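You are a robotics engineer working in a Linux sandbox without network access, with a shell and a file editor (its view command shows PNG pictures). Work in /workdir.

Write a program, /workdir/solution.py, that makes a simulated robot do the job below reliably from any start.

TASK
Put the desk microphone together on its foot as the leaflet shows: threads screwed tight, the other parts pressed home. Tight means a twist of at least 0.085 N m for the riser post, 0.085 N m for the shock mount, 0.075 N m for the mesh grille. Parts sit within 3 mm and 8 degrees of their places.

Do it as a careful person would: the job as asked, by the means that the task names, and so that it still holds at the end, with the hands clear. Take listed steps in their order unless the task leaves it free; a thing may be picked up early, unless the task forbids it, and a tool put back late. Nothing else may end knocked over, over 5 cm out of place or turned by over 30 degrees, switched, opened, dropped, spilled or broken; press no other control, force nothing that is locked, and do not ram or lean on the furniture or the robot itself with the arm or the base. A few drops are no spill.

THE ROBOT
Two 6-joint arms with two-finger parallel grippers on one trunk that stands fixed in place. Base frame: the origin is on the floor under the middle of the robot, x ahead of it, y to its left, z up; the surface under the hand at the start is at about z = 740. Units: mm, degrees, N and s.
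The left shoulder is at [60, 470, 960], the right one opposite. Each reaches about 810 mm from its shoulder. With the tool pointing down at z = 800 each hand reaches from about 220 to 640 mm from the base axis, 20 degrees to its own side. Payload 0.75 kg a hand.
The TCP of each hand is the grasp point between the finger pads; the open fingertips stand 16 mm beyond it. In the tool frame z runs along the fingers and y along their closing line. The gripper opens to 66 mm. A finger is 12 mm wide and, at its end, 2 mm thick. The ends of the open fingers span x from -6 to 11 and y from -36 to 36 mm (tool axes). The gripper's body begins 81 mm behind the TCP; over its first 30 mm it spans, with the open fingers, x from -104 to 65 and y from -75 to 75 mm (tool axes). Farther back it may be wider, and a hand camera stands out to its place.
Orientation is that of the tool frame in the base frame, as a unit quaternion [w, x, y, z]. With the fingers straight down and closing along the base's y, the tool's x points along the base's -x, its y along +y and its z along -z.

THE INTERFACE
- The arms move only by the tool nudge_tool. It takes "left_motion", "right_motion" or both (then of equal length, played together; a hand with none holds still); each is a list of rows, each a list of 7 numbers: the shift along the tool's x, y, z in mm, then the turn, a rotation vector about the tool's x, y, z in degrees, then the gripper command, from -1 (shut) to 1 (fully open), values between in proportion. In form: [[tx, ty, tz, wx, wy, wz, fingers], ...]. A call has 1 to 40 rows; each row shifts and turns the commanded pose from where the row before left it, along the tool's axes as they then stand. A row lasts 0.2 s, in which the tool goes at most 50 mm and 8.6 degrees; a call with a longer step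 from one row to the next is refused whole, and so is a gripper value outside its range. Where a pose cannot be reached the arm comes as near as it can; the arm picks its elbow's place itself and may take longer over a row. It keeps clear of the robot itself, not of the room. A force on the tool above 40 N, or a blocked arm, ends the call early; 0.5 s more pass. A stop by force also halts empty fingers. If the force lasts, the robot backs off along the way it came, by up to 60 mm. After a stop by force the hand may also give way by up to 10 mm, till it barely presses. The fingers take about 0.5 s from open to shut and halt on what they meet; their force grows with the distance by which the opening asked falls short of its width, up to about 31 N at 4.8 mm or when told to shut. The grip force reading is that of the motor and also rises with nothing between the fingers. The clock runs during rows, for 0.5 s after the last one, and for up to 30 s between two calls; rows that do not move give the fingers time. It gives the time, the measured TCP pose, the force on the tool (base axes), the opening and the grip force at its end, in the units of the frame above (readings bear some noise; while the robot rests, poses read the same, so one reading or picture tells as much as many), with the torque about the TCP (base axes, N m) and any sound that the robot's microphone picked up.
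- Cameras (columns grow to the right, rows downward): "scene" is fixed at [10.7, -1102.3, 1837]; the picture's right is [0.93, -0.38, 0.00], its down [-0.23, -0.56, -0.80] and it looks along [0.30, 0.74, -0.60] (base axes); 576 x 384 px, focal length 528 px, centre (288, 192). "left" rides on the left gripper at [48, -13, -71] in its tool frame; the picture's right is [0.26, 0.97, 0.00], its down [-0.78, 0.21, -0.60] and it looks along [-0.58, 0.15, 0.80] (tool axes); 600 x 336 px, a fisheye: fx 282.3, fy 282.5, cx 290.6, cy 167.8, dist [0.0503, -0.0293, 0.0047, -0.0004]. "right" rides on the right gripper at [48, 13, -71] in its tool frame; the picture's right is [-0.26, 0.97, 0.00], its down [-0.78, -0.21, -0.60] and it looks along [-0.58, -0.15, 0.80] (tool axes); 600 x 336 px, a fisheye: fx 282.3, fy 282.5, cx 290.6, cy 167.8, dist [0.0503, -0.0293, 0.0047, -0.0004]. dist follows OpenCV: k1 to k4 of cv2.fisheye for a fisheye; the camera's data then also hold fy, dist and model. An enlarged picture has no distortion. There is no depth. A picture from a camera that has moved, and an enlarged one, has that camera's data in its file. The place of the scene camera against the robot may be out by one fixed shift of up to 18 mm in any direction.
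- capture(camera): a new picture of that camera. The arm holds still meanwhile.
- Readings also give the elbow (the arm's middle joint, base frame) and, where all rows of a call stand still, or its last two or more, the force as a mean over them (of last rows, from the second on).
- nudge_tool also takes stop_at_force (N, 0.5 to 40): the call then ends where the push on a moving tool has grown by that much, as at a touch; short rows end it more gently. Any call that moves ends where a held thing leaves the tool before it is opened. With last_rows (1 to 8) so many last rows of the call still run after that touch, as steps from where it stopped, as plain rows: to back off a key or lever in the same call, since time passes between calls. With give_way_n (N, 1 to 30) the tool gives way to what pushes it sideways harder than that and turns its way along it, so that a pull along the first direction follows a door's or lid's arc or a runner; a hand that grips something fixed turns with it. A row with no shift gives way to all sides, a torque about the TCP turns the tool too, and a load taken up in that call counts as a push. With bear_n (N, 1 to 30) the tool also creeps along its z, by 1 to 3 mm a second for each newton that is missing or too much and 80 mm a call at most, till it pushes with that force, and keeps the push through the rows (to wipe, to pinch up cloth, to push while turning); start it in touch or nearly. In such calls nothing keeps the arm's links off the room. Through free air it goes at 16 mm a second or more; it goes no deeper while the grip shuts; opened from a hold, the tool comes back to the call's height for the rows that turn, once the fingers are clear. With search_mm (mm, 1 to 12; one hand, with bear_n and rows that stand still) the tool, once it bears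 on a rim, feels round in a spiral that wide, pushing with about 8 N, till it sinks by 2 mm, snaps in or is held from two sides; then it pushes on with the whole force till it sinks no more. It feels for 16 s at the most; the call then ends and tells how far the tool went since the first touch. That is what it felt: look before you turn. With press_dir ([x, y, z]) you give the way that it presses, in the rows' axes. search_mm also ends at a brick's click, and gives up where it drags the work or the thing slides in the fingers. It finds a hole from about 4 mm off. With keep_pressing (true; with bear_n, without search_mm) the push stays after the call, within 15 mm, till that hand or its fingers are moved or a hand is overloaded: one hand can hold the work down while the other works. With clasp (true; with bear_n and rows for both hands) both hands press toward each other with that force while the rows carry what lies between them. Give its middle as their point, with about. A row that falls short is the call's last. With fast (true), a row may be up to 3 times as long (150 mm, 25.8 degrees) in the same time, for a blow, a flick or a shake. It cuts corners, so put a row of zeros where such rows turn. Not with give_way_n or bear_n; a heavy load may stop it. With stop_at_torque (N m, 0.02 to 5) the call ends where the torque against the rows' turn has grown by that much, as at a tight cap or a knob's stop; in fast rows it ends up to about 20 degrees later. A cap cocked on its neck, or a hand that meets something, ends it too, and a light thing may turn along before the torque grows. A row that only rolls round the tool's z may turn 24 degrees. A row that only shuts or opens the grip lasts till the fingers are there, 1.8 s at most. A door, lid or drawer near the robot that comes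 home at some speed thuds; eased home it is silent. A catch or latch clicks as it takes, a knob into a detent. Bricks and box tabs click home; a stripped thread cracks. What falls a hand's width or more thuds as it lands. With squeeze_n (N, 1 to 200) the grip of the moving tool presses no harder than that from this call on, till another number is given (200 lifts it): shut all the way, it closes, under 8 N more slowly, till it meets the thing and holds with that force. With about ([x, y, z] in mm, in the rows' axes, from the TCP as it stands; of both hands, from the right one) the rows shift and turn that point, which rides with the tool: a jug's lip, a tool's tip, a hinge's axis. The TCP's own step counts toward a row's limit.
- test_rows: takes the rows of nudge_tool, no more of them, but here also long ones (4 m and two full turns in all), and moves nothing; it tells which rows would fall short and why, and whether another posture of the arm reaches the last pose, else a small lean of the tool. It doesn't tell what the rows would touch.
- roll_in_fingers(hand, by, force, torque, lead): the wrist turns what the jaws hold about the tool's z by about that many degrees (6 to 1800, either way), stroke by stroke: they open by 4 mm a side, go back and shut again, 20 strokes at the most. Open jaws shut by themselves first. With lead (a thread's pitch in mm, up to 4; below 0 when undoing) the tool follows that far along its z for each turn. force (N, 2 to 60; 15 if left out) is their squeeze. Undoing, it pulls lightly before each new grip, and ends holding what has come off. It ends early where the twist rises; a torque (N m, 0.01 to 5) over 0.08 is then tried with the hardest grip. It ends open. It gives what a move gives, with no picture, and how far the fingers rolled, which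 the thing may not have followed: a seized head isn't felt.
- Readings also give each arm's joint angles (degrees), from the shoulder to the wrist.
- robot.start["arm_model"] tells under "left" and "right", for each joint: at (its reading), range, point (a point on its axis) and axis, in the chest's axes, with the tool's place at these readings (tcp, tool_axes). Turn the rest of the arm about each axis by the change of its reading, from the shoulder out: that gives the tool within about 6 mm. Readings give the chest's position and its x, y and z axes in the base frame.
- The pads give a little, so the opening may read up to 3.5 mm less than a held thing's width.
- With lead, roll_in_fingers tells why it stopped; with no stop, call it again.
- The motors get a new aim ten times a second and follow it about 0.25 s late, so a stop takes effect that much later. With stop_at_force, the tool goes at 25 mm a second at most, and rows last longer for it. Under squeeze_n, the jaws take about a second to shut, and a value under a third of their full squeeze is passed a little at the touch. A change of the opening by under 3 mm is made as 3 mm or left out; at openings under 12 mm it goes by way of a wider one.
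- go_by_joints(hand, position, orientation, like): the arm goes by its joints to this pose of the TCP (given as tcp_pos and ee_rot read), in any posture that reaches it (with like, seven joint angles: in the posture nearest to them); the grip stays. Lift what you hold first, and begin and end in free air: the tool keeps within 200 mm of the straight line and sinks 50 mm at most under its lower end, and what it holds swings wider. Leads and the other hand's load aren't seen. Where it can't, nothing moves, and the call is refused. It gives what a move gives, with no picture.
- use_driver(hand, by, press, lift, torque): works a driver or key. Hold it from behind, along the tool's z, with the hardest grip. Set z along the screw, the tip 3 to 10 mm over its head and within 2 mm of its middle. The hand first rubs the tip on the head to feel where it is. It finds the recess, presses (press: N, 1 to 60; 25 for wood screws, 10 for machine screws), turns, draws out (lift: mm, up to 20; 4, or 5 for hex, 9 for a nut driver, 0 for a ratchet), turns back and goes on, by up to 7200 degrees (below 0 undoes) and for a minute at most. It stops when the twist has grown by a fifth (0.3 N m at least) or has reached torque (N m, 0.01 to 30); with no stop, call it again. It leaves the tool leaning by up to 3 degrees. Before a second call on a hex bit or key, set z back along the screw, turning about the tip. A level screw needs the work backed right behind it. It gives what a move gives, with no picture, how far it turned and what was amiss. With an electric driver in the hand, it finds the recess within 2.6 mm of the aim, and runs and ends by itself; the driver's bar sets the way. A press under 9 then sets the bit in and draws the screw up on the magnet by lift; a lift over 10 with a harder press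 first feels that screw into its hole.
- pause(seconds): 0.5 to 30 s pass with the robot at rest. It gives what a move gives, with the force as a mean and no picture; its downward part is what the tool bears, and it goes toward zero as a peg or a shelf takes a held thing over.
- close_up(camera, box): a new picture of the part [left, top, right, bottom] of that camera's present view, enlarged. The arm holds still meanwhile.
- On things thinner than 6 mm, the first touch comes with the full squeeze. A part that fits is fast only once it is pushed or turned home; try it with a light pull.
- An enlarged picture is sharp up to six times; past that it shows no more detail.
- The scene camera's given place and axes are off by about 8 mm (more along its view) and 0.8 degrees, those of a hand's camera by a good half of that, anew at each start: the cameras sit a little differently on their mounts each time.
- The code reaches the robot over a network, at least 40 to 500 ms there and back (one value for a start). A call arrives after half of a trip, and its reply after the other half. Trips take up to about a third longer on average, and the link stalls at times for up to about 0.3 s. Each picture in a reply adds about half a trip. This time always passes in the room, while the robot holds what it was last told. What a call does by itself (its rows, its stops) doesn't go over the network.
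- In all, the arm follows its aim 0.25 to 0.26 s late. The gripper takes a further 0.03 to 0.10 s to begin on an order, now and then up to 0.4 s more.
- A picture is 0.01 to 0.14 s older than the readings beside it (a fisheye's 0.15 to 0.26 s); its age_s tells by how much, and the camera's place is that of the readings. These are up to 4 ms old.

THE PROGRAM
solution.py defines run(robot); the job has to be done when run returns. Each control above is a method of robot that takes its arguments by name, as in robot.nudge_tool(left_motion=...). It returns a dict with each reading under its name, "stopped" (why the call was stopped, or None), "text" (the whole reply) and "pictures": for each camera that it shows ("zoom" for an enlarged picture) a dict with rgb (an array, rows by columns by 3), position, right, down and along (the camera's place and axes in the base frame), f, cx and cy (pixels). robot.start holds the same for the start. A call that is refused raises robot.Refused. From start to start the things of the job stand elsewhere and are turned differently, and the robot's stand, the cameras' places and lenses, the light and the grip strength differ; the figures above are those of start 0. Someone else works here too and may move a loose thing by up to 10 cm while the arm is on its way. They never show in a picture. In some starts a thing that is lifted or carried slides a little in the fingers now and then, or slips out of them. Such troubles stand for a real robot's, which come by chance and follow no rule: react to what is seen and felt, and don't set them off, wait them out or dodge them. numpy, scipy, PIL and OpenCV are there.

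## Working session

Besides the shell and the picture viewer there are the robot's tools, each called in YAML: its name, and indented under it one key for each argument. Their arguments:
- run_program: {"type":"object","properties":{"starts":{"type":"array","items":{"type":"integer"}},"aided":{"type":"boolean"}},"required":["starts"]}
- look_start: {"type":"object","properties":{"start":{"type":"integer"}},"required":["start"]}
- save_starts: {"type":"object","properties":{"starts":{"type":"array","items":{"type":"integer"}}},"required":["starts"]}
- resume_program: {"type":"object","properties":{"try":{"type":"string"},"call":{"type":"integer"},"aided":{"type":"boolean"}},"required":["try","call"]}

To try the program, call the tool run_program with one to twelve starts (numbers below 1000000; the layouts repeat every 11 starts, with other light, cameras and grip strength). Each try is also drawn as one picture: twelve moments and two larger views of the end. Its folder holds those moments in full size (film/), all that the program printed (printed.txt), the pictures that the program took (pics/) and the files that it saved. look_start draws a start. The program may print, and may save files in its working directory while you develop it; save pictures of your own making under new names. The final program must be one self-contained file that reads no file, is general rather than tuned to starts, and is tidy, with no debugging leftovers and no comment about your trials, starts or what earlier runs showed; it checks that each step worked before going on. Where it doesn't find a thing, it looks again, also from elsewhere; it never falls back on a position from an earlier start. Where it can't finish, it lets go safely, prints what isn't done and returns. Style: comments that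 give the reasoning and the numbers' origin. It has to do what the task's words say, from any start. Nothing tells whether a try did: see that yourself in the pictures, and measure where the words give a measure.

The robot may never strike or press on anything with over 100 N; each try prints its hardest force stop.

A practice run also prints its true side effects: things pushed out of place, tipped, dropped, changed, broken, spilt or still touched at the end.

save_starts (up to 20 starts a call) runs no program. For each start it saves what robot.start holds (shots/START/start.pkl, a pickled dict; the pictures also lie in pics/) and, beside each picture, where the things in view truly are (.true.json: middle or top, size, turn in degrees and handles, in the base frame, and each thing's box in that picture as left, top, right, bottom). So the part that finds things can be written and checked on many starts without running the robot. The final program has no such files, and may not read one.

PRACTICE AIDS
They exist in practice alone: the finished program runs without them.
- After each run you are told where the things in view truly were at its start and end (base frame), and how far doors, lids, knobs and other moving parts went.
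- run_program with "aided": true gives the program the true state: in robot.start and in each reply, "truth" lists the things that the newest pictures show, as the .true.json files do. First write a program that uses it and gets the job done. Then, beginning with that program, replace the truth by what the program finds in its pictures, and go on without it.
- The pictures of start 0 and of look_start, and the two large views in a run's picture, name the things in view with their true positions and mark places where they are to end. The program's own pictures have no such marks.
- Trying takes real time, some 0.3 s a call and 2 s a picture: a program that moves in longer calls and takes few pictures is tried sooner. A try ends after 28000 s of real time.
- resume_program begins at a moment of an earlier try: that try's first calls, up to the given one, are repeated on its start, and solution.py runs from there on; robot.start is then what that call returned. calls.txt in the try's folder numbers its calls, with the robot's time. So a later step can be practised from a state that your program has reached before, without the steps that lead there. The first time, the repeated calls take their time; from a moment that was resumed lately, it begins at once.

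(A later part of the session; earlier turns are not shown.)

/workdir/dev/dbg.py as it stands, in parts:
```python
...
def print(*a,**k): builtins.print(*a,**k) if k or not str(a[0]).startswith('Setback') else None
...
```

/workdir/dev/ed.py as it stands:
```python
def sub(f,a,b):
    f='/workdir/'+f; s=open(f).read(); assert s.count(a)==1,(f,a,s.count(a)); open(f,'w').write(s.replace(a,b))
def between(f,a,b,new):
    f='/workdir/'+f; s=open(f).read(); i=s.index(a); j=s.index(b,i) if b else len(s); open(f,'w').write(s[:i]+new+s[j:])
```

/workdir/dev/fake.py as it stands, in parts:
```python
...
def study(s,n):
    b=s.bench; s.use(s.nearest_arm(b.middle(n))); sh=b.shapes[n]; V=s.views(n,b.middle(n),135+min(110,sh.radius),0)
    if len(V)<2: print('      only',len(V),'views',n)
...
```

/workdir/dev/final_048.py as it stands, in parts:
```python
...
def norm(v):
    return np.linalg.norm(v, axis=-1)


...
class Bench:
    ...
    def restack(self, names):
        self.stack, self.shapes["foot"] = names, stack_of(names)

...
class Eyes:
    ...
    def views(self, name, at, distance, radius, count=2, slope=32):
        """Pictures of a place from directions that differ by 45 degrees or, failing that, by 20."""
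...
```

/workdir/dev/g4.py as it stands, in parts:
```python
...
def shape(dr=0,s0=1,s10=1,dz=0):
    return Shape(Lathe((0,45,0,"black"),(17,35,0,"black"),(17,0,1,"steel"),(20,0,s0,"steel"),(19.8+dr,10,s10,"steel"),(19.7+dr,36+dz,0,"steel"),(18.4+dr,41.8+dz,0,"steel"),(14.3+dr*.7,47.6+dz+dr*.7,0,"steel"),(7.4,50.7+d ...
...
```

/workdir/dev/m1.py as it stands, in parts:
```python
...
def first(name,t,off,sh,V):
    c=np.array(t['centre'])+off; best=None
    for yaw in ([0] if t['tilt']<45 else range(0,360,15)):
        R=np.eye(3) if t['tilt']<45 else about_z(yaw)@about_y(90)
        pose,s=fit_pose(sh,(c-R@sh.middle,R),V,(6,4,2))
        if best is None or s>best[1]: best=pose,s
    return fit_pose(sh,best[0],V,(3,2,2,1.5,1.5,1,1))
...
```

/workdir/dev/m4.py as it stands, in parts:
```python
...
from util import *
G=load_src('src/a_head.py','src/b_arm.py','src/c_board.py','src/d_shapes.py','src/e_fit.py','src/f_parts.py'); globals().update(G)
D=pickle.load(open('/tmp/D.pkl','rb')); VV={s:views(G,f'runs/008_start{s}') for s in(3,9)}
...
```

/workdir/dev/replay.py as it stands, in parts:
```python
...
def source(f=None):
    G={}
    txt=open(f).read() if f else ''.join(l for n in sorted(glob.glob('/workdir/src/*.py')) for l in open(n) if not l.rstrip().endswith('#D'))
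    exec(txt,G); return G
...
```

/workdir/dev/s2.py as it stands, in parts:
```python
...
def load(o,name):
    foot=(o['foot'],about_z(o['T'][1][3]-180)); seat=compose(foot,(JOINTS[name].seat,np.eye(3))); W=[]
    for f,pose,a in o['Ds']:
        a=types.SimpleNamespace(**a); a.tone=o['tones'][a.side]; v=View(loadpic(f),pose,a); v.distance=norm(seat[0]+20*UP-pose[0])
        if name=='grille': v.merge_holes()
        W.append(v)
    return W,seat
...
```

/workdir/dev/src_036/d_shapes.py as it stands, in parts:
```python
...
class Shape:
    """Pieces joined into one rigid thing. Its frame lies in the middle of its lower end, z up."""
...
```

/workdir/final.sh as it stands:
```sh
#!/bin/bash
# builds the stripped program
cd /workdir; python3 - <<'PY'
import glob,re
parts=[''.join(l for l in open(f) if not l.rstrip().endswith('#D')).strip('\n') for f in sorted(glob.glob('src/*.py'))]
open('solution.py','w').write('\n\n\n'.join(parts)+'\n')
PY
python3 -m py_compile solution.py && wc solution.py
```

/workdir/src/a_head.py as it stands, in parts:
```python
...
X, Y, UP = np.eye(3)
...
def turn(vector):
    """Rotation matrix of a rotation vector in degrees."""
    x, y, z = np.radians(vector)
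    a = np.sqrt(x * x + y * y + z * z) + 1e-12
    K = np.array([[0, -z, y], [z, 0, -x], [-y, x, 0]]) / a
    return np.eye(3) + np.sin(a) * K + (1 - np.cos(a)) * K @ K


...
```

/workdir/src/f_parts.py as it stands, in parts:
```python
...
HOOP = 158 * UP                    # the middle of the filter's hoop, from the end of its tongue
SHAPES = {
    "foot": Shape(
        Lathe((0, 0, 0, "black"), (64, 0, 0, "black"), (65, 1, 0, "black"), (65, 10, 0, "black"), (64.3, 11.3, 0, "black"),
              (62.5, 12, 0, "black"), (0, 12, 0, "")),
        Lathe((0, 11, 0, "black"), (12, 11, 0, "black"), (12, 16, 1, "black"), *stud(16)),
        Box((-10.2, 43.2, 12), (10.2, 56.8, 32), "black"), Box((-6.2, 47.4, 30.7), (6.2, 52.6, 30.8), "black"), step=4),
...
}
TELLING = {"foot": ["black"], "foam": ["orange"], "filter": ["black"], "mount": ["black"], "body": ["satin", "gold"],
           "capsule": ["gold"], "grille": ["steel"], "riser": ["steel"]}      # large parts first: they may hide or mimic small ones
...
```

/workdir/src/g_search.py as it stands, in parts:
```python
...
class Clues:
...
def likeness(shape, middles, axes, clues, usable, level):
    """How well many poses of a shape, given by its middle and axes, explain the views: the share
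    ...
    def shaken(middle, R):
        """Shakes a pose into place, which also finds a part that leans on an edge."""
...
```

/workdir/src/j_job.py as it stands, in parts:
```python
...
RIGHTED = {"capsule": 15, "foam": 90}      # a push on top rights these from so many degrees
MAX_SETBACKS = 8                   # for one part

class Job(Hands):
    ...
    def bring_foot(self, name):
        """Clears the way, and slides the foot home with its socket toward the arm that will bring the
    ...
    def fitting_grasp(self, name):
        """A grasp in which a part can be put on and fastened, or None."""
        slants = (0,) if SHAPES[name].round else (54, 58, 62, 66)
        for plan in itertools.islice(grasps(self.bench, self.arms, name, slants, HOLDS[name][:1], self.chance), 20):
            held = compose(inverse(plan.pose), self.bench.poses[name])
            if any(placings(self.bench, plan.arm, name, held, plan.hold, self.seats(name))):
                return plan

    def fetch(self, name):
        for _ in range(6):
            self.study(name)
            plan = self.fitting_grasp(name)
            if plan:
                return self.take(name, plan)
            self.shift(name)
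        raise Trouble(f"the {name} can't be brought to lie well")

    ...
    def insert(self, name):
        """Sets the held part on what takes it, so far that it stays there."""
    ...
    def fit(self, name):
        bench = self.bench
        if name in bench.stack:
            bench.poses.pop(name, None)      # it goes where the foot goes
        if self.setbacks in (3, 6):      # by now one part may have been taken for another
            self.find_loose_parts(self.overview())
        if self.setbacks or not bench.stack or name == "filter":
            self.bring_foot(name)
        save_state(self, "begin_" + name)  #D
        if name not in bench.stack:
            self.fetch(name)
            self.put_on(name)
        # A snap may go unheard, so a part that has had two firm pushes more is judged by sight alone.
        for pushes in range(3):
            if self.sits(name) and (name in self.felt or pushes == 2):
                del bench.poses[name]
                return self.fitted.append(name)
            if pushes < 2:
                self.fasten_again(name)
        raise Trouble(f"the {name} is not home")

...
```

```bash
cd /workdir && sed -n 95,163p src/d_shapes.py; cat dev/lab.py; python3 - <<'E'
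import sys; sys.path.insert(0,'dev')
from ed import *
between('src/g_search.py','''    if name == "filter" and found:''','''    return [((middle - R @ shape.middle, R), score) for score''','''    if name == "filter" and found:
        # Its hoop outweighs its thin stem and scores well with that anywhere, so the stem is also sought alone, all round the hoop.
        _, middle, R = max(found, key=lambda item: item[0])
        hoop, stem = middle + R @ (HOOP - shape.middle), Shape(*shape.pieces[:-1], step=4)
        axes = np.array([turn(angle * axis) @ first for axis, first in ((R[:, 1], R), (UP, axes[0])) for angle in range(0, 360, 3)])
        R = axes[likeness(stem, hoop + axes @ (stem.middle - HOOP), axes, clues, usable, 0).argmax()]
        found.append(shaken(hoop + R @ (shape.middle - HOOP), R))
''')
E
echo NEW; python3 /tmp/r124.py
```

```text
    def surface(self, step):
        for axis, side in itertools.product(range(3), (-1, 1)):
            spans = [[side * half] if k == axis else spaced([-half], [half], step)[:, 0] for k, half in enumerate(self.half)]
            points = self.middle + np.array(list(itertools.product(*spans)))
            yield points, np.tile(side * np.eye(3)[axis], (len(points), 1)), self.material

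    def outline(self, eye, step):
        found = [(np.zeros((0, 3)),) * 2]
        for axis, i, j in itertools.product(range(3), (-1, 1), (-1, 1)):
            faces = (np.roll([0, i, j], axis) * (eye - self.middle) > self.half).sum()
            if faces == 1 or faces == 2 and self.sharp:
                points = spaced(*(self.middle + self.half * np.roll([end, i, j], axis) for end in (-1, 1)), step / 2)
                found.append((points, np.tile(np.eye(3)[axis], (len(points), 1))))
        return tuple(np.vstack(column) for column in zip(*found))


class Shape:
    """Pieces joined into one rigid thing. Its frame lies in the middle of its lower end, z up."""

    def __init__(self, *pieces, step=3.0):
        self.pieces, self.step = pieces, step
        patches = [patch for piece in pieces for patch in piece.surface(step)]
        self.points, self.normals = (np.vstack([patch[k] for patch in patches]) for k in (0, 1))
        self.materials = np.concatenate([[list(TONES).index(patch[2])] * len(patch[0]) for patch in patches])
        self.lumps = [np.vstack([patch[0] for patch in piece.surface(step)]) for piece in pieces]      # nearly convex
        self.hull = self.points[::len(self.points) // 200]      # enough points to tell what it touches
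        self.middle = self.points.mean(0) * UP
        self.radius = norm(self.points - self.middle).max()
        self.height = self.points[:, 2].max()
        self.round = all(isinstance(piece, Lathe) for piece in pieces)
        self.known_aspects = {}

    def distance(self, points):
        return np.min([piece.distance(points) for piece in self.pieces], 0)

    def seen(self, points, eye):
        """Which points the shape itself does not hide."""
        march = np.geomspace(1.2, 2 * self.radius, 36)[:, None, None]
        return self.distance(points + march * unit(eye - points)).min(0) > -0.5

    def outline(self, eye):
        points, along = (np.vstack(column) for column in zip(*(piece.outline(eye, self.step) for piece in self.pieces)))
        seen = self.seen(points, eye)
        return points[seen], along[seen]

    def aspect(self, down, side, count=36):
        """A few of the lines and faces that show from afar in a direction, about the shape's middle:
        points on the lines, points a bit farther along them, points on the faces, their materials."""
        if (down, side) not in self.known_aspects:
            eye = self.middle + about_z(side) @ about_y(down) @ (280 * UP)
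            lines, along = self.outline(eye)
            facing = (unit(eye - self.points) * self.normals).sum(1)
            facing = np.where(facing > 0.3, facing * self.seen(self.points, eye), 0).cumsum()
            faces = np.searchsorted(facing, spaced([0], facing[-1:], facing[-1] / count)[:, 0])
            few = np.linspace(0, len(lines) - 1, count).astype(int)
            points = np.vstack([lines[few], lines[few] + along[few], self.points[faces]]) - self.middle
            self.known_aspects[down, side] = points, self.materials[faces]
        return self.known_aspects[down, side]

    def aspects(self, axes, sights):
        """The aspects of many poses at once, in steps of 10 degrees. A round shape is first turned to face the eye."""
        x, y, z = np.einsum("nij,ni->jn", axes, sights)
        down, side = np.arccos(np.clip(z, -1, 1)), np.arctan2(y, x)
        if self.round:
            axes, side = axes @ Rotation.from_rotvec(side[:, None] * UP).as_matrix(), 0 * side
        cells, which = np.unique(np.degrees(down) // 10 * 12 + np.round(np.degrees(side) / 30) % 12, return_inverse=True)
        points, materials = zip(*(self.aspect(cell // 12 * 10 + 5, cell % 12 * 30) for cell in cells))
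        return axes, np.array(points)[which], np.array(materials)[which]
# study views of run logs with truth
import sys,re; sys.path.insert(0,'/workdir/dev')
from gt import *
G=src(); globals().update({k:v for k,v in G.items() if not k.startswith('__')})
np.set_printoptions(suppress=True, linewidth=200, precision=2)
_c={}
def V(d):
    if d not in _c: _c.clear(); _c[d]=views(G,d)
    return _c[d]
def events(d,pat):
    for l in open(d+'/dbg.txt'):
        m=re.match(r'\s*(\d+)\s+(\d+)\s+(.*)',l)
        if m and re.match(pat,m[3]): yield int(m[1]),int(m[2]),m[3]
def nums(t): return [float(x) for x in re.findall(r'-?\d+\.?\d*(?:e-?\d+)?',t)]
def vec(t): return [np.array(nums(x)) for x in re.findall(r'\[([^\]]*)\]',t)]
def tru(t): return [np.array(nums(x)) for x in re.findall(r'<([^>]*)>',t)]
def case(o):
    W=V(o['d'])[o['n']-o['k']:o['n']]; b=Bench(o['board']); b.shapes['foot']=stack_of([n for n in o['fitted'] if SHAPES[n].round])
    c=o['T'][:3]+o['off']
    for v in W: v.arm.tone=o['tones'][v.arm.side]; v.distance=norm(c-v.pose[0])
    if o['name']=='grille':
        for v in W: v.merge_holes()
    return b,W,c
def cases(*names): return [o for o in pickle.load(open('/workdir/dev/set.pkl','rb')) if o['name'] in names]
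NEW
left 7
right 8
foot [295.65  10.37 739.06] -68.0958445163238 1.0509255199631704 0.5452543889670449
middle [  0.     0.   126.99] 127.05110027208931
[400, -250, 750.0]
    1.01 [ 416.36 -136.86  749.61] [ 387.45 -125.64  749.54] [-0.93  0.36 -0.  ]
    0.89 [393.81 -95.99 751.74] [ 388.02 -126.31  748.73] [-0.19 -0.98 -0.1 ]
    0.87 [380.67 -96.53 753.15] [ 387.26 -126.75  750.96] [ 0.21 -0.97 -0.07]
    0.83 [401.06 -99.09 753.52] [ 387.48 -126.84  750.81] [-0.44 -0.89 -0.09]
    0.83 [ 364.81 -105.99  757.56] [ 386.99 -127.3   753.6 ] [ 0.72 -0.69 -0.13]
[450, -300, 750.0]
    1.01 [ 416.4  -137.46  751.07] [ 387.43 -126.45  752.02] [-0.93  0.35  0.03]
    1.01 [ 416.26 -138.23  751.87] [ 387.23 -127.37  753.05] [-0.94  0.35  0.04]
    0.8 [ 387.47 -158.37  750.36] [ 387.84 -127.4   752.04] [0.01 1.   0.05]
    0.79 [ 378.92 -156.79  750.56] [ 387.42 -126.99  751.9 ] [0.27 0.96 0.04]
    0.78 [ 386.4  -158.49  752.66] [ 387.34 -127.56  754.74] [0.03 1.   0.07]
[380, -150, 750.0]
    1.01 [ 416.36 -136.86  749.61] [ 387.45 -125.64  749.54] [-0.93  0.36 -0.  ]
    0.89 [393.81 -95.99 751.74] [ 388.02 -126.31  748.73] [-0.19 -0.98 -0.1 ]
    0.87 [380.67 -96.53 753.15] [ 387.26 -126.75  750.96] [ 0.21 -0.97 -0.07]
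    0.83 [401.06 -99.09 753.52] [ 387.48 -126.84  750.81] [-0.44 -0.89 -0.09]
    0.83 [ 364.81 -105.99  757.56] [ 386.99 -127.3   753.6 ] [ 0.72 -0.69 -0.13]
[500, -200, 750.0]
    1.02 [ 416.58 -137.49  751.09] [ 387.61 -126.47  752.07] [-0.93  0.36  0.03]
    1.01 [ 416.41 -137.58  750.46] [ 387.45 -126.5   751.07] [-0.93  0.36  0.02]
    0.9 [391.   -95.91 753.6 ] [ 388.03 -126.56  749.9 ] [-0.1  -0.99 -0.12]
    0.83 [401.06 -99.09 753.52] [ 387.48 -126.84  750.81] [-0.44 -0.89 -0.09]
    0.78 [ 372.35 -154.86  754.95] [ 386.9  -127.49  753.86] [ 0.47  0.88 -0.03]
(740, 742) aim [382.31 -92.47 812.68]
(759, 761) aim [406.37 -99.58 765.56]
(806, 808) aim [ 436.85 -142.01  793.  ]
(740, 742) 1.14 0.61 [ 416.79 -137.63  748.79] [ 387.78 -126.66  749.27] [-0.94  0.35  0.02]
(759, 761) 1.16 0.52 [ 416.21 -137.2   749.22] [ 387.2  -126.27  749.88] [-0.94  0.35  0.02]
(806, 808) 1.23 0.62 [ 416.32 -137.25  749.3 ] [ 387.3  -126.35  749.62] [-0.94  0.35  0.01]
```

```bash
cd /workdir && python3 - <<'E'
import sys; sys.path.insert(0,'dev')
from ed import *
sub('src/f_parts.py','''TELLING = {"foot"''','''STEM = Shape(*SHAPES["filter"].pieces[:-1], step=4)      # the filter without its hoop
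TELLING = {"foot"''')
between('src/g_search.py','''    if name == "filter" and found:''','''    return [((middle - R @ shape.middle, R), score) for score''','''    if name == "filter" and found:
        # Its hoop scores well whichever way the thin stem points, so the stem is also sought alone, all round the hoop.
        _, middle, R = max(found, key=lambda item: item[0])
        hoop, level = middle + R @ (HOOP - shape.middle), axes[0]
        axes = np.array([turn(angle * first[:, 1]) @ first for first in (R, level) for angle in range(0, 360, 3)])
        R = axes[likeness(STEM, hoop + axes @ (STEM.middle - HOOP), axes, clues, usable, 0).argmax()]
        found.append(shaken(hoop + R @ (shape.middle - HOOP), R))
''')
E
python3 /tmp/r124.py | tail -3
cat > dev/stem_test.py <<'E'
import sys,re; sys.path.insert(0,'/workdir/dev')
from replay import *
np.set_printoptions(precision=2,suppress=True,linewidth=200)
GO,GN=source('/workdir/dev/final_048.py'),source()
nums=lambda t:[float(x) for x in re.findall(r'-?\d+\.?\d*(?:e-?\d+)?',t)]
rng=np.random.default_rng(0)
for d in sys.argv[1:]:
    st=glob.glob(d+'/state_*_begin_filter.pkl')
    if not st: continue
    st.sort(key=lambda f:int(f.split('state_')[1].split('_')[0]))
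    A,J,i,k,hold,board,poses,T,start,kw=pickle.load(open(st[0],'rb'))
    Vs={id(G):views(G,d) for G in (GO,GN)}
    for l in open(d+'/dbg.txt'):
        m=re.match(r'\s*(\d+)\s+(\d+)\s+study filter (.*)',l)
        if not m: continue
        n=int(m[2]); vec=[np.array(nums(x)) for x in re.findall(r'\[([^\]]*)\]',m[3])]; sc,su=nums(m[3])[:2]
        if len(vec)<2 or su<0.27: continue
        p,z=vec[:2]; z/=np.linalg.norm(z); out=[]; ang=rng.uniform(40,320)
        for G in (GO,GN):
            b=G['Bench'](board[0]); b.restack(board[1]); b.poses={'foot':poses['foot']} if int(m[1])>=int(st[0].split('state_')[1].split('_')[0])-40 else {'foot':(np.array([900.,900,740]),np.eye(3))}
            W=Vs[id(G)][n-2:n]; S=G['SHAPES']['filter']; hoop=p+158*z
            for v in W: v.arm.tone=[a for a in A if a['side']==v.arm.side][0]['tone']; v.distance=np.linalg.norm(p+127*z-v.pose[0])
            for turn in (0,ang):
                zz=G['about_z'](turn)@z; R=G['frame'](zz,np.array([0,0,1.])); b.poses['filter']=(hoop-158*zz,R)
                pose,s1,s2=G['measure'](b,'filter',W)
                out.append('%5.1f %.2f'%(np.linalg.norm(pose[0]+38*pose[1][:,2]-p-38*z),s2) if pose else 'none')
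        print(d[-11:],n,'logged %.2f'%su,'| old',out[0],'| old turned',out[1],'| new',out[2],'| new turned',out[3],flush=True)
E
(timeout 550 python3 dev/stem_test.py runs/036_* runs/045_* > /tmp/st1.txt 2>&1 &  timeout 550 python3 dev/stem_test.py runs/037_* > /tmp/st2.txt 2>&1; wait); cat /tmp/st1.txt /tmp/st2.txt
```

```text
(740, 742) 1.14 0.61 [ 416.79 -137.63  748.79] [ 387.78 -126.66  749.27] [-0.94  0.35  0.02]
(759, 761) 1.16 0.52 [ 416.21 -137.2   749.22] [ 387.2  -126.27  749.88] [-0.94  0.35  0.02]
(806, 808) 1.23 0.62 [ 416.32 -137.25  749.3 ] [ 387.3  -126.35  749.62] [-0.94  0.35  0.01]
036_start56 168 logged 0.48 | old   0.1 0.48 | old turned 239.8 0.48 | new   0.1 0.48 | new turned   0.1 0.48
036_start56 172 logged 0.57 | old   0.2 0.57 | old turned 179.9 0.57 | new   0.2 0.58 | new turned   0.3 0.58
036_start57 165 logged 0.59 | old   0.2 0.59 | old turned 116.5 0.48 | new   0.2 0.59 | new turned   0.2 0.59
036_start57 169 logged 0.58 | old   0.2 0.58 | old turned   0.2 0.58 | new   0.2 0.58 | new turned   0.2 0.58
036_start58 142 logged 0.58 | old   0.2 0.58 | old turned 238.1 0.54 | new   0.2 0.58 | new turned   0.2 0.58
036_start58 146 logged 0.61 | old   0.1 0.61 | old turned   0.1 0.60 | new   0.1 0.61 | new turned   0.1 0.61
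036_start59 140 logged 0.44 | old   0.2 0.42 | old turned 194.3 0.41 | new   0.2 0.42 | new turned   0.1 0.44
036_start59 144 logged 0.57 | old   0.1 0.57 | old turned 225.3 0.51 | new   0.1 0.57 | new turned   0.2 0.57
036_start60 159 logged 0.52 | old   0.2 0.52 | old turned 239.7 0.49 | new   0.2 0.52 | new turned   0.2 0.52
036_start60 163 logged 0.59 | old   0.2 0.59 | old turned 188.9 0.45 | new   0.2 0.59 | new turned   0.2 0.59
036_start61 131 logged 0.54 | old   0.1 0.54 | old turned   1.7 0.45 | new   0.1 0.54 | new turned   0.2 0.53
036_start61 135 logged 0.61 | old   0.2 0.61 | old turned   0.3 0.61 | new   0.2 0.61 | new turned   0.2 0.61
036_start62 210 logged 0.60 | old   0.2 0.60 | old turned 237.3 0.49 | new   0.2 0.60 | new turned   0.2 0.60
036_start62 214 logged 0.57 | old   0.2 0.57 | old turned   0.2 0.57 | new   0.2 0.57 | new turned   0.2 0.57
036_start63 148 logged 0.59 | old   0.2 0.59 | old turned 235.7 0.54 | new   0.2 0.59 | new turned   0.2 0.59
036_start63 152 logged 0.59 | old   0.2 0.59 | old turned 112.6 0.55 | new   0.2 0.59 | new turned   0.2 0.59
036_start64 147 logged 0.54 | old   0.1 0.54 | old turned   1.2 0.45 | new   0.1 0.54 | new turned   0.1 0.54
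036_start64 153 logged 0.63 | old   0.0 0.63 | old turned 228.1 0.47 | new   0.0 0.63 | new turned   0.0 0.63
036_start65 144 logged 0.67 | old   0.2 0.67 | old turned 221.2 0.53 | new   0.2 0.67 | new turned   0.2 0.67
036_start65 152 logged 0.66 | old   0.2 0.66 | old turned 238.3 0.45 | new   0.2 0.66 | new turned   0.2 0.66
036_start66 143 logged 0.48 | old   0.2 0.48 | old turned 118.0 0.39 | new   0.2 0.48 | new turned   0.3 0.48
036_start66 147 logged 0.46 | old   0.2 0.46 | old turned  70.7 0.46 | new   0.3 0.46 | new turned   0.2 0.46
036_start67 151 logged 0.46 | old   0.0 0.46 | old turned 239.7 0.42 | new   0.3 0.46 | new turned   0.4 0.46
036_start67 155 logged 0.57 | old   0.1 0.57 | old turned 200.4 0.48 | new   0.1 0.57 | new turned   0.0 0.57
045_start80 187 logged 0.64 | old   0.2 0.64 | old turned 233.2 0.56 | new   0.2 0.64 | new turned   0.2 0.64
045_start80 191 logged 0.60 | old   0.2 0.60 | old turned 216.6 0.56 | new   0.2 0.60 | new turned   0.1 0.60
045_start83 142 logged 0.62 | old   0.2 0.62 | old turned   0.4 0.58 | new   0.1 0.62 | new turned   0.1 0.62
045_start83 146 logged 0.52 | old   0.1 0.52 | old turned   0.2 0.51 | new   0.1 0.52 | new turned   0.2 0.52
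045_start89 148 logged 0.61 | old   0.2 0.61 | old turned 236.0 0.49 | new   0.2 0.61 | new turned   0.2 0.61
045_start89 152 logged 0.60 | old   0.1 0.60 | old turned 202.6 0.51 | new   0.1 0.60 | new turned   0.2 0.59
045_start90 162 logged 0.62 | old   0.2 0.62 | old turned 239.8 0.55 | new   0.2 0.62 | new turned   0.2 0.62
045_start90 166 logged 0.59 | old   0.1 0.59 | old turned 214.2 0.51 | new   0.1 0.59 | new turned   0.2 0.58
037_start69 216 logged 0.57 | old   0.5 0.60 | old turned 235.3 0.52 | new   0.5 0.60 | new turned   0.7 0.58
037_start69 220 logged 0.57 | old   0.1 0.57 | old turned 214.0 0.54 | new   0.1 0.57 | new turned   0.1 0.57
037_start70 253 logged 0.65 | old   0.1 0.65 | old turned 222.8 0.49 | new   0.1 0.65 | new turned   0.1 0.65
037_start70 257 logged 0.69 | old   0.2 0.69 | old turned   0.2 0.68 | new   0.2 0.69 | new turned   0.2 0.68
037_start71 326 logged 0.66 | old   0.2 0.67 | old turned 225.5 0.59 | new   0.3 0.67 | new turned   0.2 0.67
037_start71 330 logged 0.64 | old   0.2 0.64 | old turned 196.8 0.52 | new   0.2 0.64 | new turned   0.2 0.64
037_start71 341 logged 0.36 | old   0.4 0.35 | old turned 233.9 0.27 | new   0.2 0.35 | new turned   0.3 0.35
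037_start71 345 logged 0.44 | old   0.3 0.40 | old turned 239.6 0.35 | new   0.3 0.40 | new turned   0.6 0.40
037_start71 361 logged 0.58 | old   0.2 0.59 | old turned 213.9 0.48 | new   0.2 0.59 | new turned   0.2 0.58
037_start71 365 logged 0.56 | old   0.1 0.56 | old turned   0.1 0.56 | new   0.1 0.56 | new turned   0.1 0.56
037_start71 374 logged 0.35 | old   0.4 0.34 | old turned 210.4 0.20 | new   0.7 0.34 | new turned   1.1 0.33
037_start71 390 logged 0.48 | old   1.3 0.49 | old turned   2.1 0.51 | new   1.3 0.49 | new turned   2.1 0.51
037_start71 394 logged 0.33 | old   5.2 0.31 | old turned   1.5 0.30 | new   2.7 0.32 | new turned   1.5 0.30
037_start71 398 logged 0.57 | old   0.3 0.54 | old turned  43.5 0.29 | new   0.3 0.55 | new turned   0.3 0.55
037_start75 178 logged 0.51 | old   0.2 0.51 | old turned 184.6 0.44 | new   0.2 0.51 | new turned   0.2 0.51
037_start75 183 logged 0.61 | old   0.3 0.60 | old turned 203.6 0.36 | new   0.2 0.60 | new turned   0.3 0.59
037_start76 214 logged 0.67 | old   0.2 0.67 | old turned 216.7 0.48 | new   0.2 0.67 | new turned   0.2 0.67
037_start76 218 logged 0.66 | old   0.2 0.66 | old turned 222.8 0.56 | new   0.2 0.66 | new turned   0.2 0.66
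037_start77 171 logged 0.60 | old   0.2 0.60 | old turned 233.1 0.49 | new   0.2 0.60 | new turned   0.2 0.60
037_start77 176 logged 0.37 | old   4.4 0.52 | old turned 230.9 0.47 | new   4.4 0.52 | new turned   4.5 0.59
037_start77 180 logged 0.59 | old   0.2 0.59 | old turned   1.7 0.35 | new   0.5 0.52 | new turned   1.7 0.35
037_start77 196 logged 0.60 | old  35.0 0.49 | old turned 189.5 0.55 | new  35.0 0.49 | new turned 189.5 0.55
037_start77 203 logged 0.68 | old   0.2 0.68 | old turned none | new   0.3 0.67 | new turned none
037_start77 207 logged 0.39 | old   0.1 0.39 | old turned none | new   1.4 0.52 | new turned none
037_start77 211 logged 0.49 | old   2.1 0.41 | old turned 238.5 0.46 | new   2.1 0.41 | new turned   2.3 0.59
037_start77 227 logged 0.45 | old   0.2 0.45 | old turned 235.7 0.55 | new   0.2 0.54 | new turned   0.6 0.66
037_start77 231 logged 0.40 | old   0.1 0.40 | old turned none | new   1.6 0.61 | new turned none
037_start77 235 logged 0.65 | old   0.0 0.65 | old turned none | new   0.3 0.58 | new turned none
037_start78 167 logged 0.52 | old   0.1 0.52 | old turned 239.6 0.41 | new   0.1 0.52 | new turned   0.5 0.51
037_start78 172 logged 0.58 | old   0.2 0.59 | old turned 239.0 0.47 | new   0.2 0.59 | new turned   0.1 0.59
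037_start78 176 logged 0.41 | old   0.1 0.41 | old turned 186.6 0.44 | new   0.6 0.42 | new turned   0.6 0.42
037_start78 186 logged 0.60 | old   0.2 0.50 | old turned 239.5 0.40 | new   0.2 0.50 | new turned 239.5 0.40
037_start78 188 logged 0.61 | old  35.5 0.61 | old turned 137.6 0.59 | new  35.5 0.61 | new turned 137.6 0.59
037_start78 205 logged 0.59 | old  30.4 0.67 | old turned 189.7 0.49 | new  30.4 0.67 | new turned 189.7 0.49
037_start78 210 logged 0.49 | old   9.2 0.40 | old turned 219.0 0.47 | new   9.2 0.40 | new turned 219.0 0.47
037_start78 225 logged 0.65 | old   1.3 0.68 | old turned 203.5 0.47 | new   1.3 0.68 | new turned   1.3 0.68
037_start79 202 logged 0.66 | old   0.2 0.66 | old turned 237.6 0.51 | new   0.2 0.66 | new turned   0.2 0.66
037_start79 207 logged 0.71 | old   0.1 0.71 | old turned   0.2 0.67 | new   0.1 0.71 | new turned   0.2 0.67
```

```bash
cd /workdir && python3 - <<'E'
import sys; sys.path.insert(0,'dev')
from ed import *
sub('src/j_job.py','''        for _ in range(6):
            self.study(name)
            plan = self.fitting_grasp(name)''','''        for shifts in range(6):
            if name == "filter" and shifts > 1:      # where it lay before, it may have kept the foot from being turned
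                self.bring_foot(name)
            self.study(name)
            plan = self.fitting_grasp(name)''')
sub('src/j_job.py','MAX_SETBACKS = 8                   # for one part','MAX_SETBACKS = 11                  # for one part')
sub('src/j_job.py','if self.setbacks in (3, 6):','if self.setbacks in (3, 6, 9):')
E
./final.sh && python3 dev/lint.py && diff dev/final_048.py solution.py; timeout 500 python3 dev/fake.py 11 2>&1 | tail -5; cp solution.py dev/final_049.py
```

```text
  2249  15927 121042 solution.py
undefined []
unused defs ['run']
unused globals []
unused attrs set()
long lines []
926a927
> HOOP = 158 * UP                    # the middle of the filter's hoop, from the end of its tongue
957c958
<               (33, 4, 1, "black"), (33, 2, 0, "black"), (0, 2, 0, ""), place=(158 * UP, frame(Y, UP))), step=4),
---
>               (33, 4, 1, "black"), (33, 2, 0, "black"), (0, 2, 0, ""), place=(HOOP, frame(Y, UP))), step=4),
958a960
> STEM = Shape(*SHAPES["filter"].pieces[:-1], step=4)      # the filter without its hoop
1120a1123,1129
>     if name == "filter" and found:
>         # Its hoop scores well whichever way the thin stem points, so the stem is also sought alone, all round the hoop.
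>         _, middle, R = max(found, key=lambda item: item[0])
>         hoop, level = middle + R @ (HOOP - shape.middle), axes[0]
>         axes = np.array([turn(angle * first[:, 1]) @ first for first in (R, level) for angle in range(0, 360, 3)])
>         R = axes[likeness(STEM, hoop + axes @ (STEM.middle - HOOP), axes, clues, usable, 0).argmax()]
>         found.append(shaken(hoop + R @ (shape.middle - HOOP), R))
1935c1944
< MAX_SETBACKS = 8                   # for one part
---
> MAX_SETBACKS = 11                  # for one part
1981c1990,1992
<         for _ in range(6):
---
>         for shifts in range(6):
>             if name == "filter" and shifts > 1:      # where it lay before, it may have kept the foot from being turned
>                 self.bring_foot(name)
2193c2204
<         if self.setbacks in (3, 6):      # by now one part may have been taken for another
---
>         if self.setbacks in (3, 6, 9):      # by now one part may have been taken for another
11 21s 2438 footL1 riseR2 riseR0 mounL3 bodyL0 bodyL1 bodyL0 capsL0 [draw grille False [ -86. -130.]->[ -86. -130.]] grilR0 grilR1 grilR0 foamR0 filtR7 filtR0
```

run_program:
  starts: [127,128,129,131,132,133,134,135,136,137,138,141]
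  aided: false

```text
start 127: the program ran to its end; ended at 1860 s after 774 calls; force stops 0; side effects: none; picture: runs/050_start127/film.png
truly, at the start (base frame, mm): stand foot middle [442.0, 11.0, 763.0], turned -5.0 degrees; riser post middle [520.0, -171.0, 758.0], turned 107.0 degrees; shock mount middle [483.0, 160.0, 767.0], turned 145.0 degrees; microphone body middle [644.0, 7.0, 767.0], turned -147.0 degrees; microphone capsule middle [577.0, -209.0, 763.0], turned -11.0 degrees; mesh grille middle [447.0, -274.0, 768.0], turned 120.0 degrees; foam windscreen middle [541.0, -337.0, 770.0], turned -153.0 degrees; pop filter middle [650.0, -176.0, 765.0], turned -1.0 degrees; beige project board middle [574.0, -57.0, 750.0], turned -91.0 degrees
truly, at the end (base frame, mm): stand foot middle [308.0, 3.0, 756.0], turned 18.0 degrees; riser post middle [308.0, 3.0, 784.0], turned 110.0 degrees; shock mount middle [308.0, 3.0, 817.0], turned 86.0 degrees; microphone body middle [308.0, 3.0, 849.0], turned -48.0 degrees; mesh grille middle [308.0, 3.0, 903.0], turned -79.0 degrees; foam windscreen middle [308.0, 3.0, 919.0], turned -110.0 degrees; pop filter middle [324.0, -46.0, 853.0], turned -163.0 degrees; teal t-shirt middle [580.0, 670.0, 742.0], its own corners (two of the hem, then the upper outer ends) [[213.0, 919.0, 742.0], [213.0, 421.0, 742.0], [763.0, 308.0, 741.0], [762.0, 1032.0, 741.0]], the middle of its top edge [893.0, 670.0, 742.0], 100% lying open
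Setback: the fingers shut to 0.0 mm on the riser.
The microphone is put together.

start 128: the program ran to its end; ended at 1557 s after 764 calls; force stops 0; side effects: none; picture: runs/050_start128/film.png
truly, at the start (base frame, mm): stand foot middle [455.0, 66.0, 764.0], turned 87.0 degrees; riser post middle [348.0, 164.0, 750.0], turned -24.0 degrees; shock mount middle [448.0, 290.0, 767.0], turned -63.0 degrees; microphone body middle [675.0, 132.0, 767.0], turned -91.0 degrees; microphone capsule middle [576.0, 279.0, 763.0], turned -39.0 degrees; mesh grille middle [446.0, -146.0, 768.0], turned 31.0 degrees; foam windscreen middle [551.0, -77.0, 778.0], turned -153.0 degrees; pop filter middle [643.0, -48.0, 765.0], turned 0.0 degrees; beige project board middle [565.0, 70.0, 750.0], turned -90.0 degrees
truly, at the end (base frame, mm): stand foot middle [298.0, 8.0, 756.0], turned 20.0 degrees; riser post middle [298.0, 8.0, 784.0], turned 8.0 degrees; shock mount middle [298.0, 8.0, 817.0], turned -124.0 degrees; microphone body middle [298.0, 8.0, 849.0], turned -126.0 degrees; microphone capsule middle [298.0, 8.0, 891.0], turned -63.0 degrees; mesh grille middle [298.0, 8.0, 903.0], turned -154.0 degrees; foam windscreen middle [298.0, 8.0, 919.0], turned -170.0 degrees; pop filter middle [315.0, -40.0, 853.0], turned -160.0 degrees
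The microphone is put together.

start 129: the program ran to its end; ended at 1662 s after 749 calls; force stops 0; side effects: none; picture: runs/050_start129/film.png
truly, at the start (base frame, mm): stand foot middle [389.0, 137.0, 764.0], turned 81.0 degrees; riser post middle [305.0, 332.0, 750.0], turned -175.0 degrees; shock mount middle [526.0, 196.0, 767.0], turned -69.0 degrees; microphone body middle [535.0, 294.0, 767.0], turned -107.0 degrees; microphone capsule middle [394.0, 24.0, 763.0], turned 95.0 degrees; mesh grille middle [453.0, 0.0, 774.0], turned -90.0 degrees; foam windscreen middle [401.0, -147.0, 775.0], turned -141.0 degrees; pop filter middle [593.0, 2.0, 765.0], turned 0.0 degrees; beige project board middle [515.0, 120.0, 750.0], turned -90.0 degrees
truly, at the end (base frame, mm): stand foot middle [298.0, 6.0, 756.0], turned 36.0 degrees; riser post middle [298.0, 6.0, 784.0], turned -32.0 degrees; shock mount middle [298.0, 6.0, 817.0], turned -133.0 degrees; microphone body middle [298.0, 6.0, 849.0], turned 6.0 degrees; microphone capsule middle [298.0, 6.0, 890.0], turned 77.0 degrees; mesh grille middle [298.0, 6.0, 903.0], turned -100.0 degrees; foam windscreen middle [298.0, 6.0, 919.0], turned -163.0 degrees; pop filter middle [329.0, -35.0, 853.0], turned -146.0 degrees
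The microphone is put together.

start 131: the program ran to its end; ended at 1566 s after 734 calls; force stops 0; side effects: none; picture: runs/050_start131/film.png
truly, at the start (base frame, mm): stand foot middle [529.0, -27.0, 764.0], turned -91.0 degrees; riser post middle [489.0, 131.0, 758.0], turned 111.0 degrees; shock mount middle [510.0, 216.0, 767.0], turned -111.0 degrees; microphone body middle [592.0, 183.0, 767.0], turned -78.0 degrees; microphone capsule middle [426.0, -140.0, 753.0], turned 90.0 degrees; mesh grille middle [522.0, -170.0, 768.0], turned -92.0 degrees; foam windscreen middle [487.0, -254.0, 778.0], turned -111.0 degrees; pop filter middle [645.0, -147.0, 765.0], turned -1.0 degrees; beige project board middle [569.0, -28.0, 750.0], turned -91.0 degrees
truly, at the end (base frame, mm): stand foot middle [306.0, 6.0, 756.0], turned 25.0 degrees; riser post middle [306.0, 6.0, 784.0], turned -125.0 degrees; shock mount middle [306.0, 6.0, 817.0], turned -170.0 degrees; microphone body middle [306.0, 6.0, 849.0], turned -8.0 degrees; microphone capsule middle [306.0, 6.0, 891.0], turned 98.0 degrees; mesh grille middle [306.0, 6.0, 903.0], turned 54.0 degrees; foam windscreen middle [306.0, 6.0, 919.0], turned -79.0 degrees; pop filter middle [327.0, -40.0, 853.0], turned -155.0 degrees; teal t-shirt middle [580.0, 720.0, 742.0], its own corners (two of the hem, then the upper outer ends) [[213.0, 969.0, 742.0], [213.0, 471.0, 742.0], [763.0, 358.0, 741.0], [762.0, 1082.0, 741.0]], the middle of its top edge [893.0, 720.0, 742.0], 100% lying open
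The microphone is put together.

start 132: the program ran to its end; ended at 2108 s after 836 calls; force stops 0; side effects: none; picture: runs/050_start132/film.png
truly, at the start (base frame, mm): stand foot middle [525.0, 70.0, 764.0], turned -90.0 degrees; riser post middle [427.0, -121.0, 755.0], turned -179.0 degrees; shock mount middle [455.0, 341.0, 761.0], turned 71.0 degrees; microphone body middle [642.0, 237.0, 767.0], turned -129.0 degrees; microphone capsule middle [456.0, 190.0, 763.0], turned -116.0 degrees; mesh grille middle [477.0, -60.0, 768.0], turned -115.0 degrees; foam windscreen middle [473.0, -178.0, 778.0], turned 180.0 degrees; pop filter middle [643.0, -48.0, 765.0], turned 0.0 degrees; beige project board middle [565.0, 70.0, 750.0], turned -90.0 degrees
truly, at the end (base frame, mm): stand foot middle [293.0, 3.0, 756.0], turned 35.0 degrees; riser post middle [293.0, 3.0, 784.0], turned -12.0 degrees; shock mount middle [293.0, 3.0, 817.0], turned 94.0 degrees; microphone body middle [293.0, 3.0, 849.0], turned 17.0 degrees; microphone capsule middle [293.0, 4.0, 891.0], turned -130.0 degrees; mesh grille middle [293.0, 3.0, 903.0], turned -105.0 degrees; foam windscreen middle [293.0, 3.0, 919.0], turned -162.0 degrees; pop filter middle [322.0, -39.0, 853.0], turned -145.0 degrees
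Setback: the riser is not where it was.
Setback: the right arm was stopped: stopped in row 9 (right hand): the held thing left the tool; the commanded pose is now the measured one.
Setback: the grille can't be brought to its place as it is held.
The microphone is put together.

start 133: the program ran to its end; ended at 1790 s after 738 calls; force stops 0; side effects: none; picture: runs/050_start133/film.png
truly, at the start (base frame, mm): stand foot middle [479.0, 67.0, 764.0], turned 167.0 degrees; riser post middle [643.0, 329.0, 755.0], turned 89.0 degrees; shock mount middle [445.0, 281.0, 767.0], turned 41.0 degrees; microphone body middle [635.0, 201.0, 767.0], turned -167.0 degrees; microphone capsule middle [564.0, -105.0, 763.0], turned -13.0 degrees; mesh grille middle [367.0, -90.0, 760.0], turned 87.0 degrees; foam windscreen middle [535.0, -195.0, 775.0], turned -104.0 degrees; pop filter middle [643.0, -48.0, 765.0], turned 0.0 degrees
truly, at the end (base frame, mm): stand foot middle [308.0, 5.0, 756.0], turned 31.0 degrees; riser post middle [308.0, 5.0, 784.0], turned -138.0 degrees; shock mount middle [308.0, 5.0, 817.0], turned 150.0 degrees; microphone body middle [308.0, 5.0, 849.0], turned -4.0 degrees; mesh grille middle [308.0, 5.0, 903.0], turned 166.0 degrees; pop filter middle [334.0, -39.0, 853.0], turned -151.0 degrees
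The microphone is put together.

start 134: the program ran to its end; ended at 2252 s after 892 calls; force stops 1, the hardest at 40 N; side effects: none; picture: runs/050_start134/film.png
truly, at the start (base frame, mm): stand foot middle [459.0, 90.0, 764.0], turned -1.0 degrees; riser post middle [455.0, -24.0, 758.0], turned 121.0 degrees; shock mount middle [533.0, 266.0, 767.0], turned 129.0 degrees; microphone body middle [667.0, 90.0, 767.0], turned -180.0 degrees; microphone capsule middle [567.0, 67.0, 763.0], turned 174.0 degrees; mesh grille middle [507.0, -168.0, 768.0], turned -68.0 degrees; foam windscreen middle [423.0, -138.0, 775.0], turned -111.0 degrees; pop filter middle [643.0, -48.0, 765.0], turned 0.0 degrees; beige project board middle [565.0, 70.0, 750.0], turned -90.0 degrees
truly, at the end (base frame, mm): stand foot middle [300.0, 8.0, 756.0], turned 33.0 degrees; riser post middle [300.0, 8.0, 784.0], turned 90.0 degrees; shock mount middle [300.0, 8.0, 817.0], turned 115.0 degrees; microphone body middle [300.0, 8.0, 849.0], turned 141.0 degrees; microphone capsule middle [300.0, 8.0, 890.0], turned 105.0 degrees; mesh grille middle [300.0, 8.0, 903.0], turned -15.0 degrees; foam windscreen middle [300.0, 8.0, 919.0], turned -47.0 degrees; pop filter middle [328.0, -35.0, 853.0], turned -148.0 degrees
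Setback: the mount doesn't lie in the fingers as it should.
Setback: the mount is not where it was.
Setback: the left arm was stopped: stopped in row 39 (left hand): the held thing left the tool; the commanded pose is now the measured one.
Setback: the left arm was stopped: stopped in row 6 (left hand): the force on the tool passed its limit at 40 N (the readings are from after the stop); the commanded pose is now the measured one.
The microphone is put together.

start 135: the program ran to its end; ended at 1510 s after 717 calls; force stops 0; side effects: none; picture: runs/050_start135/film.png
truly, at the start (base frame, mm): stand foot middle [426.0, 118.0, 764.0], turned -172.0 degrees; riser post middle [512.0, 345.0, 758.0], turned -1.0 degrees; shock mount middle [397.0, 320.0, 767.0], turned 151.0 degrees; microphone body middle [619.0, 302.0, 767.0], turned 151.0 degrees; microphone capsule middle [503.0, 244.0, 763.0], turned 85.0 degrees; mesh grille middle [334.0, 19.0, 760.0], turned -156.0 degrees; foam windscreen middle [505.0, -43.0, 778.0], turned 19.0 degrees; pop filter middle [591.0, 7.0, 765.0], turned -1.0 degrees; beige project board middle [515.0, 126.0, 750.0], turned -91.0 degrees; microphone leaflet middle [792.0, 208.0, 873.0], turned -85.0 degrees
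truly, at the end (base frame, mm): stand foot middle [300.0, 10.0, 756.0], turned 23.0 degrees; riser post middle [300.0, 10.0, 784.0], turned 158.0 degrees; shock mount middle [300.0, 10.0, 817.0], turned 88.0 degrees; microphone body middle [300.0, 10.0, 849.0], turned -4.0 degrees; microphone capsule middle [300.0, 10.0, 891.0], turned 57.0 degrees; mesh grille middle [300.0, 10.0, 903.0], turned 14.0 degrees; foam windscreen middle [300.0, 10.0, 919.0], turned 79.0 degrees; pop filter middle [321.0, -37.0, 853.0], turned -157.0 degrees
The microphone is put together.

start 136: the program ran to its end; ended at 1563 s after 746 calls; force stops 0; side effects: none; picture: runs/050_start136/film.png
truly, at the start (base frame, mm): stand foot middle [477.0, -87.0, 764.0], turned 75.0 degrees; riser post middle [534.0, 84.0, 758.0], turned -94.0 degrees; shock mount middle [450.0, 187.0, 767.0], turned 104.0 degrees; microphone body middle [676.0, 110.0, 767.0], turned -146.0 degrees; microphone capsule middle [546.0, 248.0, 753.0], turned -30.0 degrees; mesh grille middle [374.0, -345.0, 760.0], turned -47.0 degrees; foam windscreen middle [539.0, -245.0, 778.0], turned -79.0 degrees; pop filter middle [643.0, -148.0, 765.0], turned 0.0 degrees; beige project board middle [565.0, -30.0, 750.0], turned -90.0 degrees
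truly, at the end (base frame, mm): stand foot middle [302.0, 4.0, 756.0], turned 25.0 degrees; riser post middle [302.0, 4.0, 784.0], turned -38.0 degrees; shock mount middle [302.0, 4.0, 817.0], turned 81.0 degrees; microphone body middle [302.0, 4.0, 849.0], turned 11.0 degrees; microphone capsule middle [302.0, 4.0, 890.0], turned -176.0 degrees; mesh grille middle [302.0, 4.0, 903.0], turned -179.0 degrees; foam windscreen middle [302.0, 4.0, 919.0], turned -53.0 degrees; pop filter middle [323.0, -43.0, 853.0], turned -154.0 degrees; teal t-shirt middle [580.0, 720.0, 742.0], its own corners (two of the hem, then the upper outer ends) [[212.0, 969.0, 742.0], [213.0, 471.0, 742.0], [762.0, 358.0, 741.0], [761.0, 1082.0, 741.0]], the middle of its top edge [893.0, 720.0, 742.0], 100% lying open
The microphone is put together.

start 137: the program ran to its end; ended at 1887 s after 797 calls; force stops 0; side effects: none; picture: runs/050_start137/film.png
truly, at the start (base frame, mm): stand foot middle [429.0, 42.0, 763.0], turned 140.0 degrees; riser post middle [592.0, 307.0, 758.0], turned -104.0 degrees; shock mount middle [471.0, 256.0, 767.0], turned -42.0 degrees; microphone body middle [664.0, 230.0, 767.0], turned 110.0 degrees; microphone capsule middle [483.0, 177.0, 763.0], turned -126.0 degrees; mesh grille middle [549.0, -122.0, 768.0], turned 115.0 degrees; foam windscreen middle [421.0, -159.0, 775.0], turned 120.0 degrees; pop filter middle [643.0, -48.0, 765.0], turned 0.0 degrees; beige project board middle [565.0, 70.0, 750.0], turned -90.0 degrees
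truly, at the end (base frame, mm): stand foot middle [302.0, 10.0, 756.0], turned 30.0 degrees; riser post middle [302.0, 10.0, 784.0], turned -143.0 degrees; shock mount middle [302.0, 10.0, 817.0], turned -45.0 degrees; microphone body middle [302.0, 10.0, 849.0], turned -65.0 degrees; microphone capsule middle [302.0, 10.0, 890.0], turned -110.0 degrees; mesh grille middle [302.0, 10.0, 903.0], turned 69.0 degrees; foam windscreen middle [302.0, 10.0, 919.0], turned -166.0 degrees; pop filter middle [328.0, -34.0, 853.0], turned -151.0 degrees
Setback: the filter can't be brought to its place as it is held.
The microphone is put together.

start 138: the program ran to its end; ended at 1434 s after 661 calls; force stops 0; side effects: none; picture: runs/050_start138/film.png
truly, at the start (base frame, mm): stand foot middle [442.0, 11.0, 763.0], turned -5.0 degrees; riser post middle [520.0, -171.0, 758.0], turned 107.0 degrees; shock mount middle [483.0, 160.0, 767.0], turned 145.0 degrees; microphone body middle [644.0, 7.0, 767.0], turned -147.0 degrees; microphone capsule middle [577.0, -209.0, 763.0], turned -11.0 degrees; mesh grille middle [447.0, -274.0, 768.0], turned 120.0 degrees; foam windscreen middle [541.0, -337.0, 770.0], turned -153.0 degrees; pop filter middle [650.0, -176.0, 765.0], turned -1.0 degrees; beige project board middle [574.0, -57.0, 750.0], turned -91.0 degrees
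truly, at the end (base frame, mm): stand foot middle [310.0, 9.0, 756.0], turned 31.0 degrees; riser post middle [310.0, 9.0, 784.0], turned 155.0 degrees; shock mount middle [310.0, 9.0, 817.0], turned -172.0 degrees; microphone body middle [310.0, 9.0, 849.0], turned -78.0 degrees; mesh grille middle [310.0, 9.0, 903.0], turned 178.0 degrees; foam windscreen middle [310.0, 9.0, 919.0], turned -105.0 degrees; pop filter middle [336.0, -35.0, 853.0], turned -149.0 degrees; teal t-shirt middle [580.0, 670.0, 742.0], its own corners (two of the hem, then the upper outer ends) [[213.0, 919.0, 742.0], [213.0, 421.0, 742.0], [763.0, 308.0, 741.0], [762.0, 1032.0, 741.0]], the middle of its top edge [893.0, 670.0, 742.0], 100% lying open
The microphone is put together.

start 141: the program ran to its end; ended at 1922 s after 703 calls; force stops 0; side effects: none; picture: runs/050_start141/film.png
truly, at the start (base frame, mm): stand foot middle [493.0, -50.0, 764.0], turned 180.0 degrees; riser post middle [481.0, 56.0, 758.0], turned -172.0 degrees; shock mount middle [564.0, 189.0, 767.0], turned -93.0 degrees; microphone body middle [680.0, 183.0, 767.0], turned 101.0 degrees; microphone capsule middle [482.0, 233.0, 755.0], turned -156.0 degrees; mesh grille middle [490.0, -182.0, 768.0], turned 83.0 degrees; foam windscreen middle [491.0, -292.0, 776.0], turned 162.0 degrees; pop filter middle [643.0, -148.0, 765.0], turned 0.0 degrees; beige project board middle [565.0, -30.0, 750.0], turned -90.0 degrees
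truly, at the end (base frame, mm): stand foot middle [309.0, -6.0, 756.0], turned 31.0 degrees; riser post middle [309.0, -6.0, 784.0], turned -60.0 degrees; shock mount middle [309.0, -6.0, 817.0], turned -152.0 degrees; microphone body middle [309.0, -6.0, 849.0], turned 32.0 degrees; microphone capsule middle [309.0, -6.0, 891.0], turned -162.0 degrees; mesh grille middle [309.0, -6.0, 903.0], turned 172.0 degrees; foam windscreen middle [309.0, -6.0, 919.0], turned 112.0 degrees; pop filter middle [335.0, -50.0, 853.0], turned -150.0 degrees
Setback: the riser is not where it was.
Setback: the right arm can't go straight to [ 638. -144.  807.].
Setback: the right arm can't go straight to [ 638. -144.  822.].
Setback: the right arm can't go straight to [ 639. -143.  825.].
Setback: the right arm can't go straight to [ 640. -142.  826.].
Setback: the right arm can't go straight to [ 639. -142.  826.].
Setback: the right arm can't go straight to [ 640. -142.  826.].
Setback: the right arm can't go straight to [ 640. -142.  827.].
Setback: the right arm can't go straight to [ 640. -142.  827.].
Setback: the right arm can't go straight to [ 641. -142.  829.].
Setback: the right arm can't go straight to [ 642. -140.  835.].
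The microphone is put together.
```

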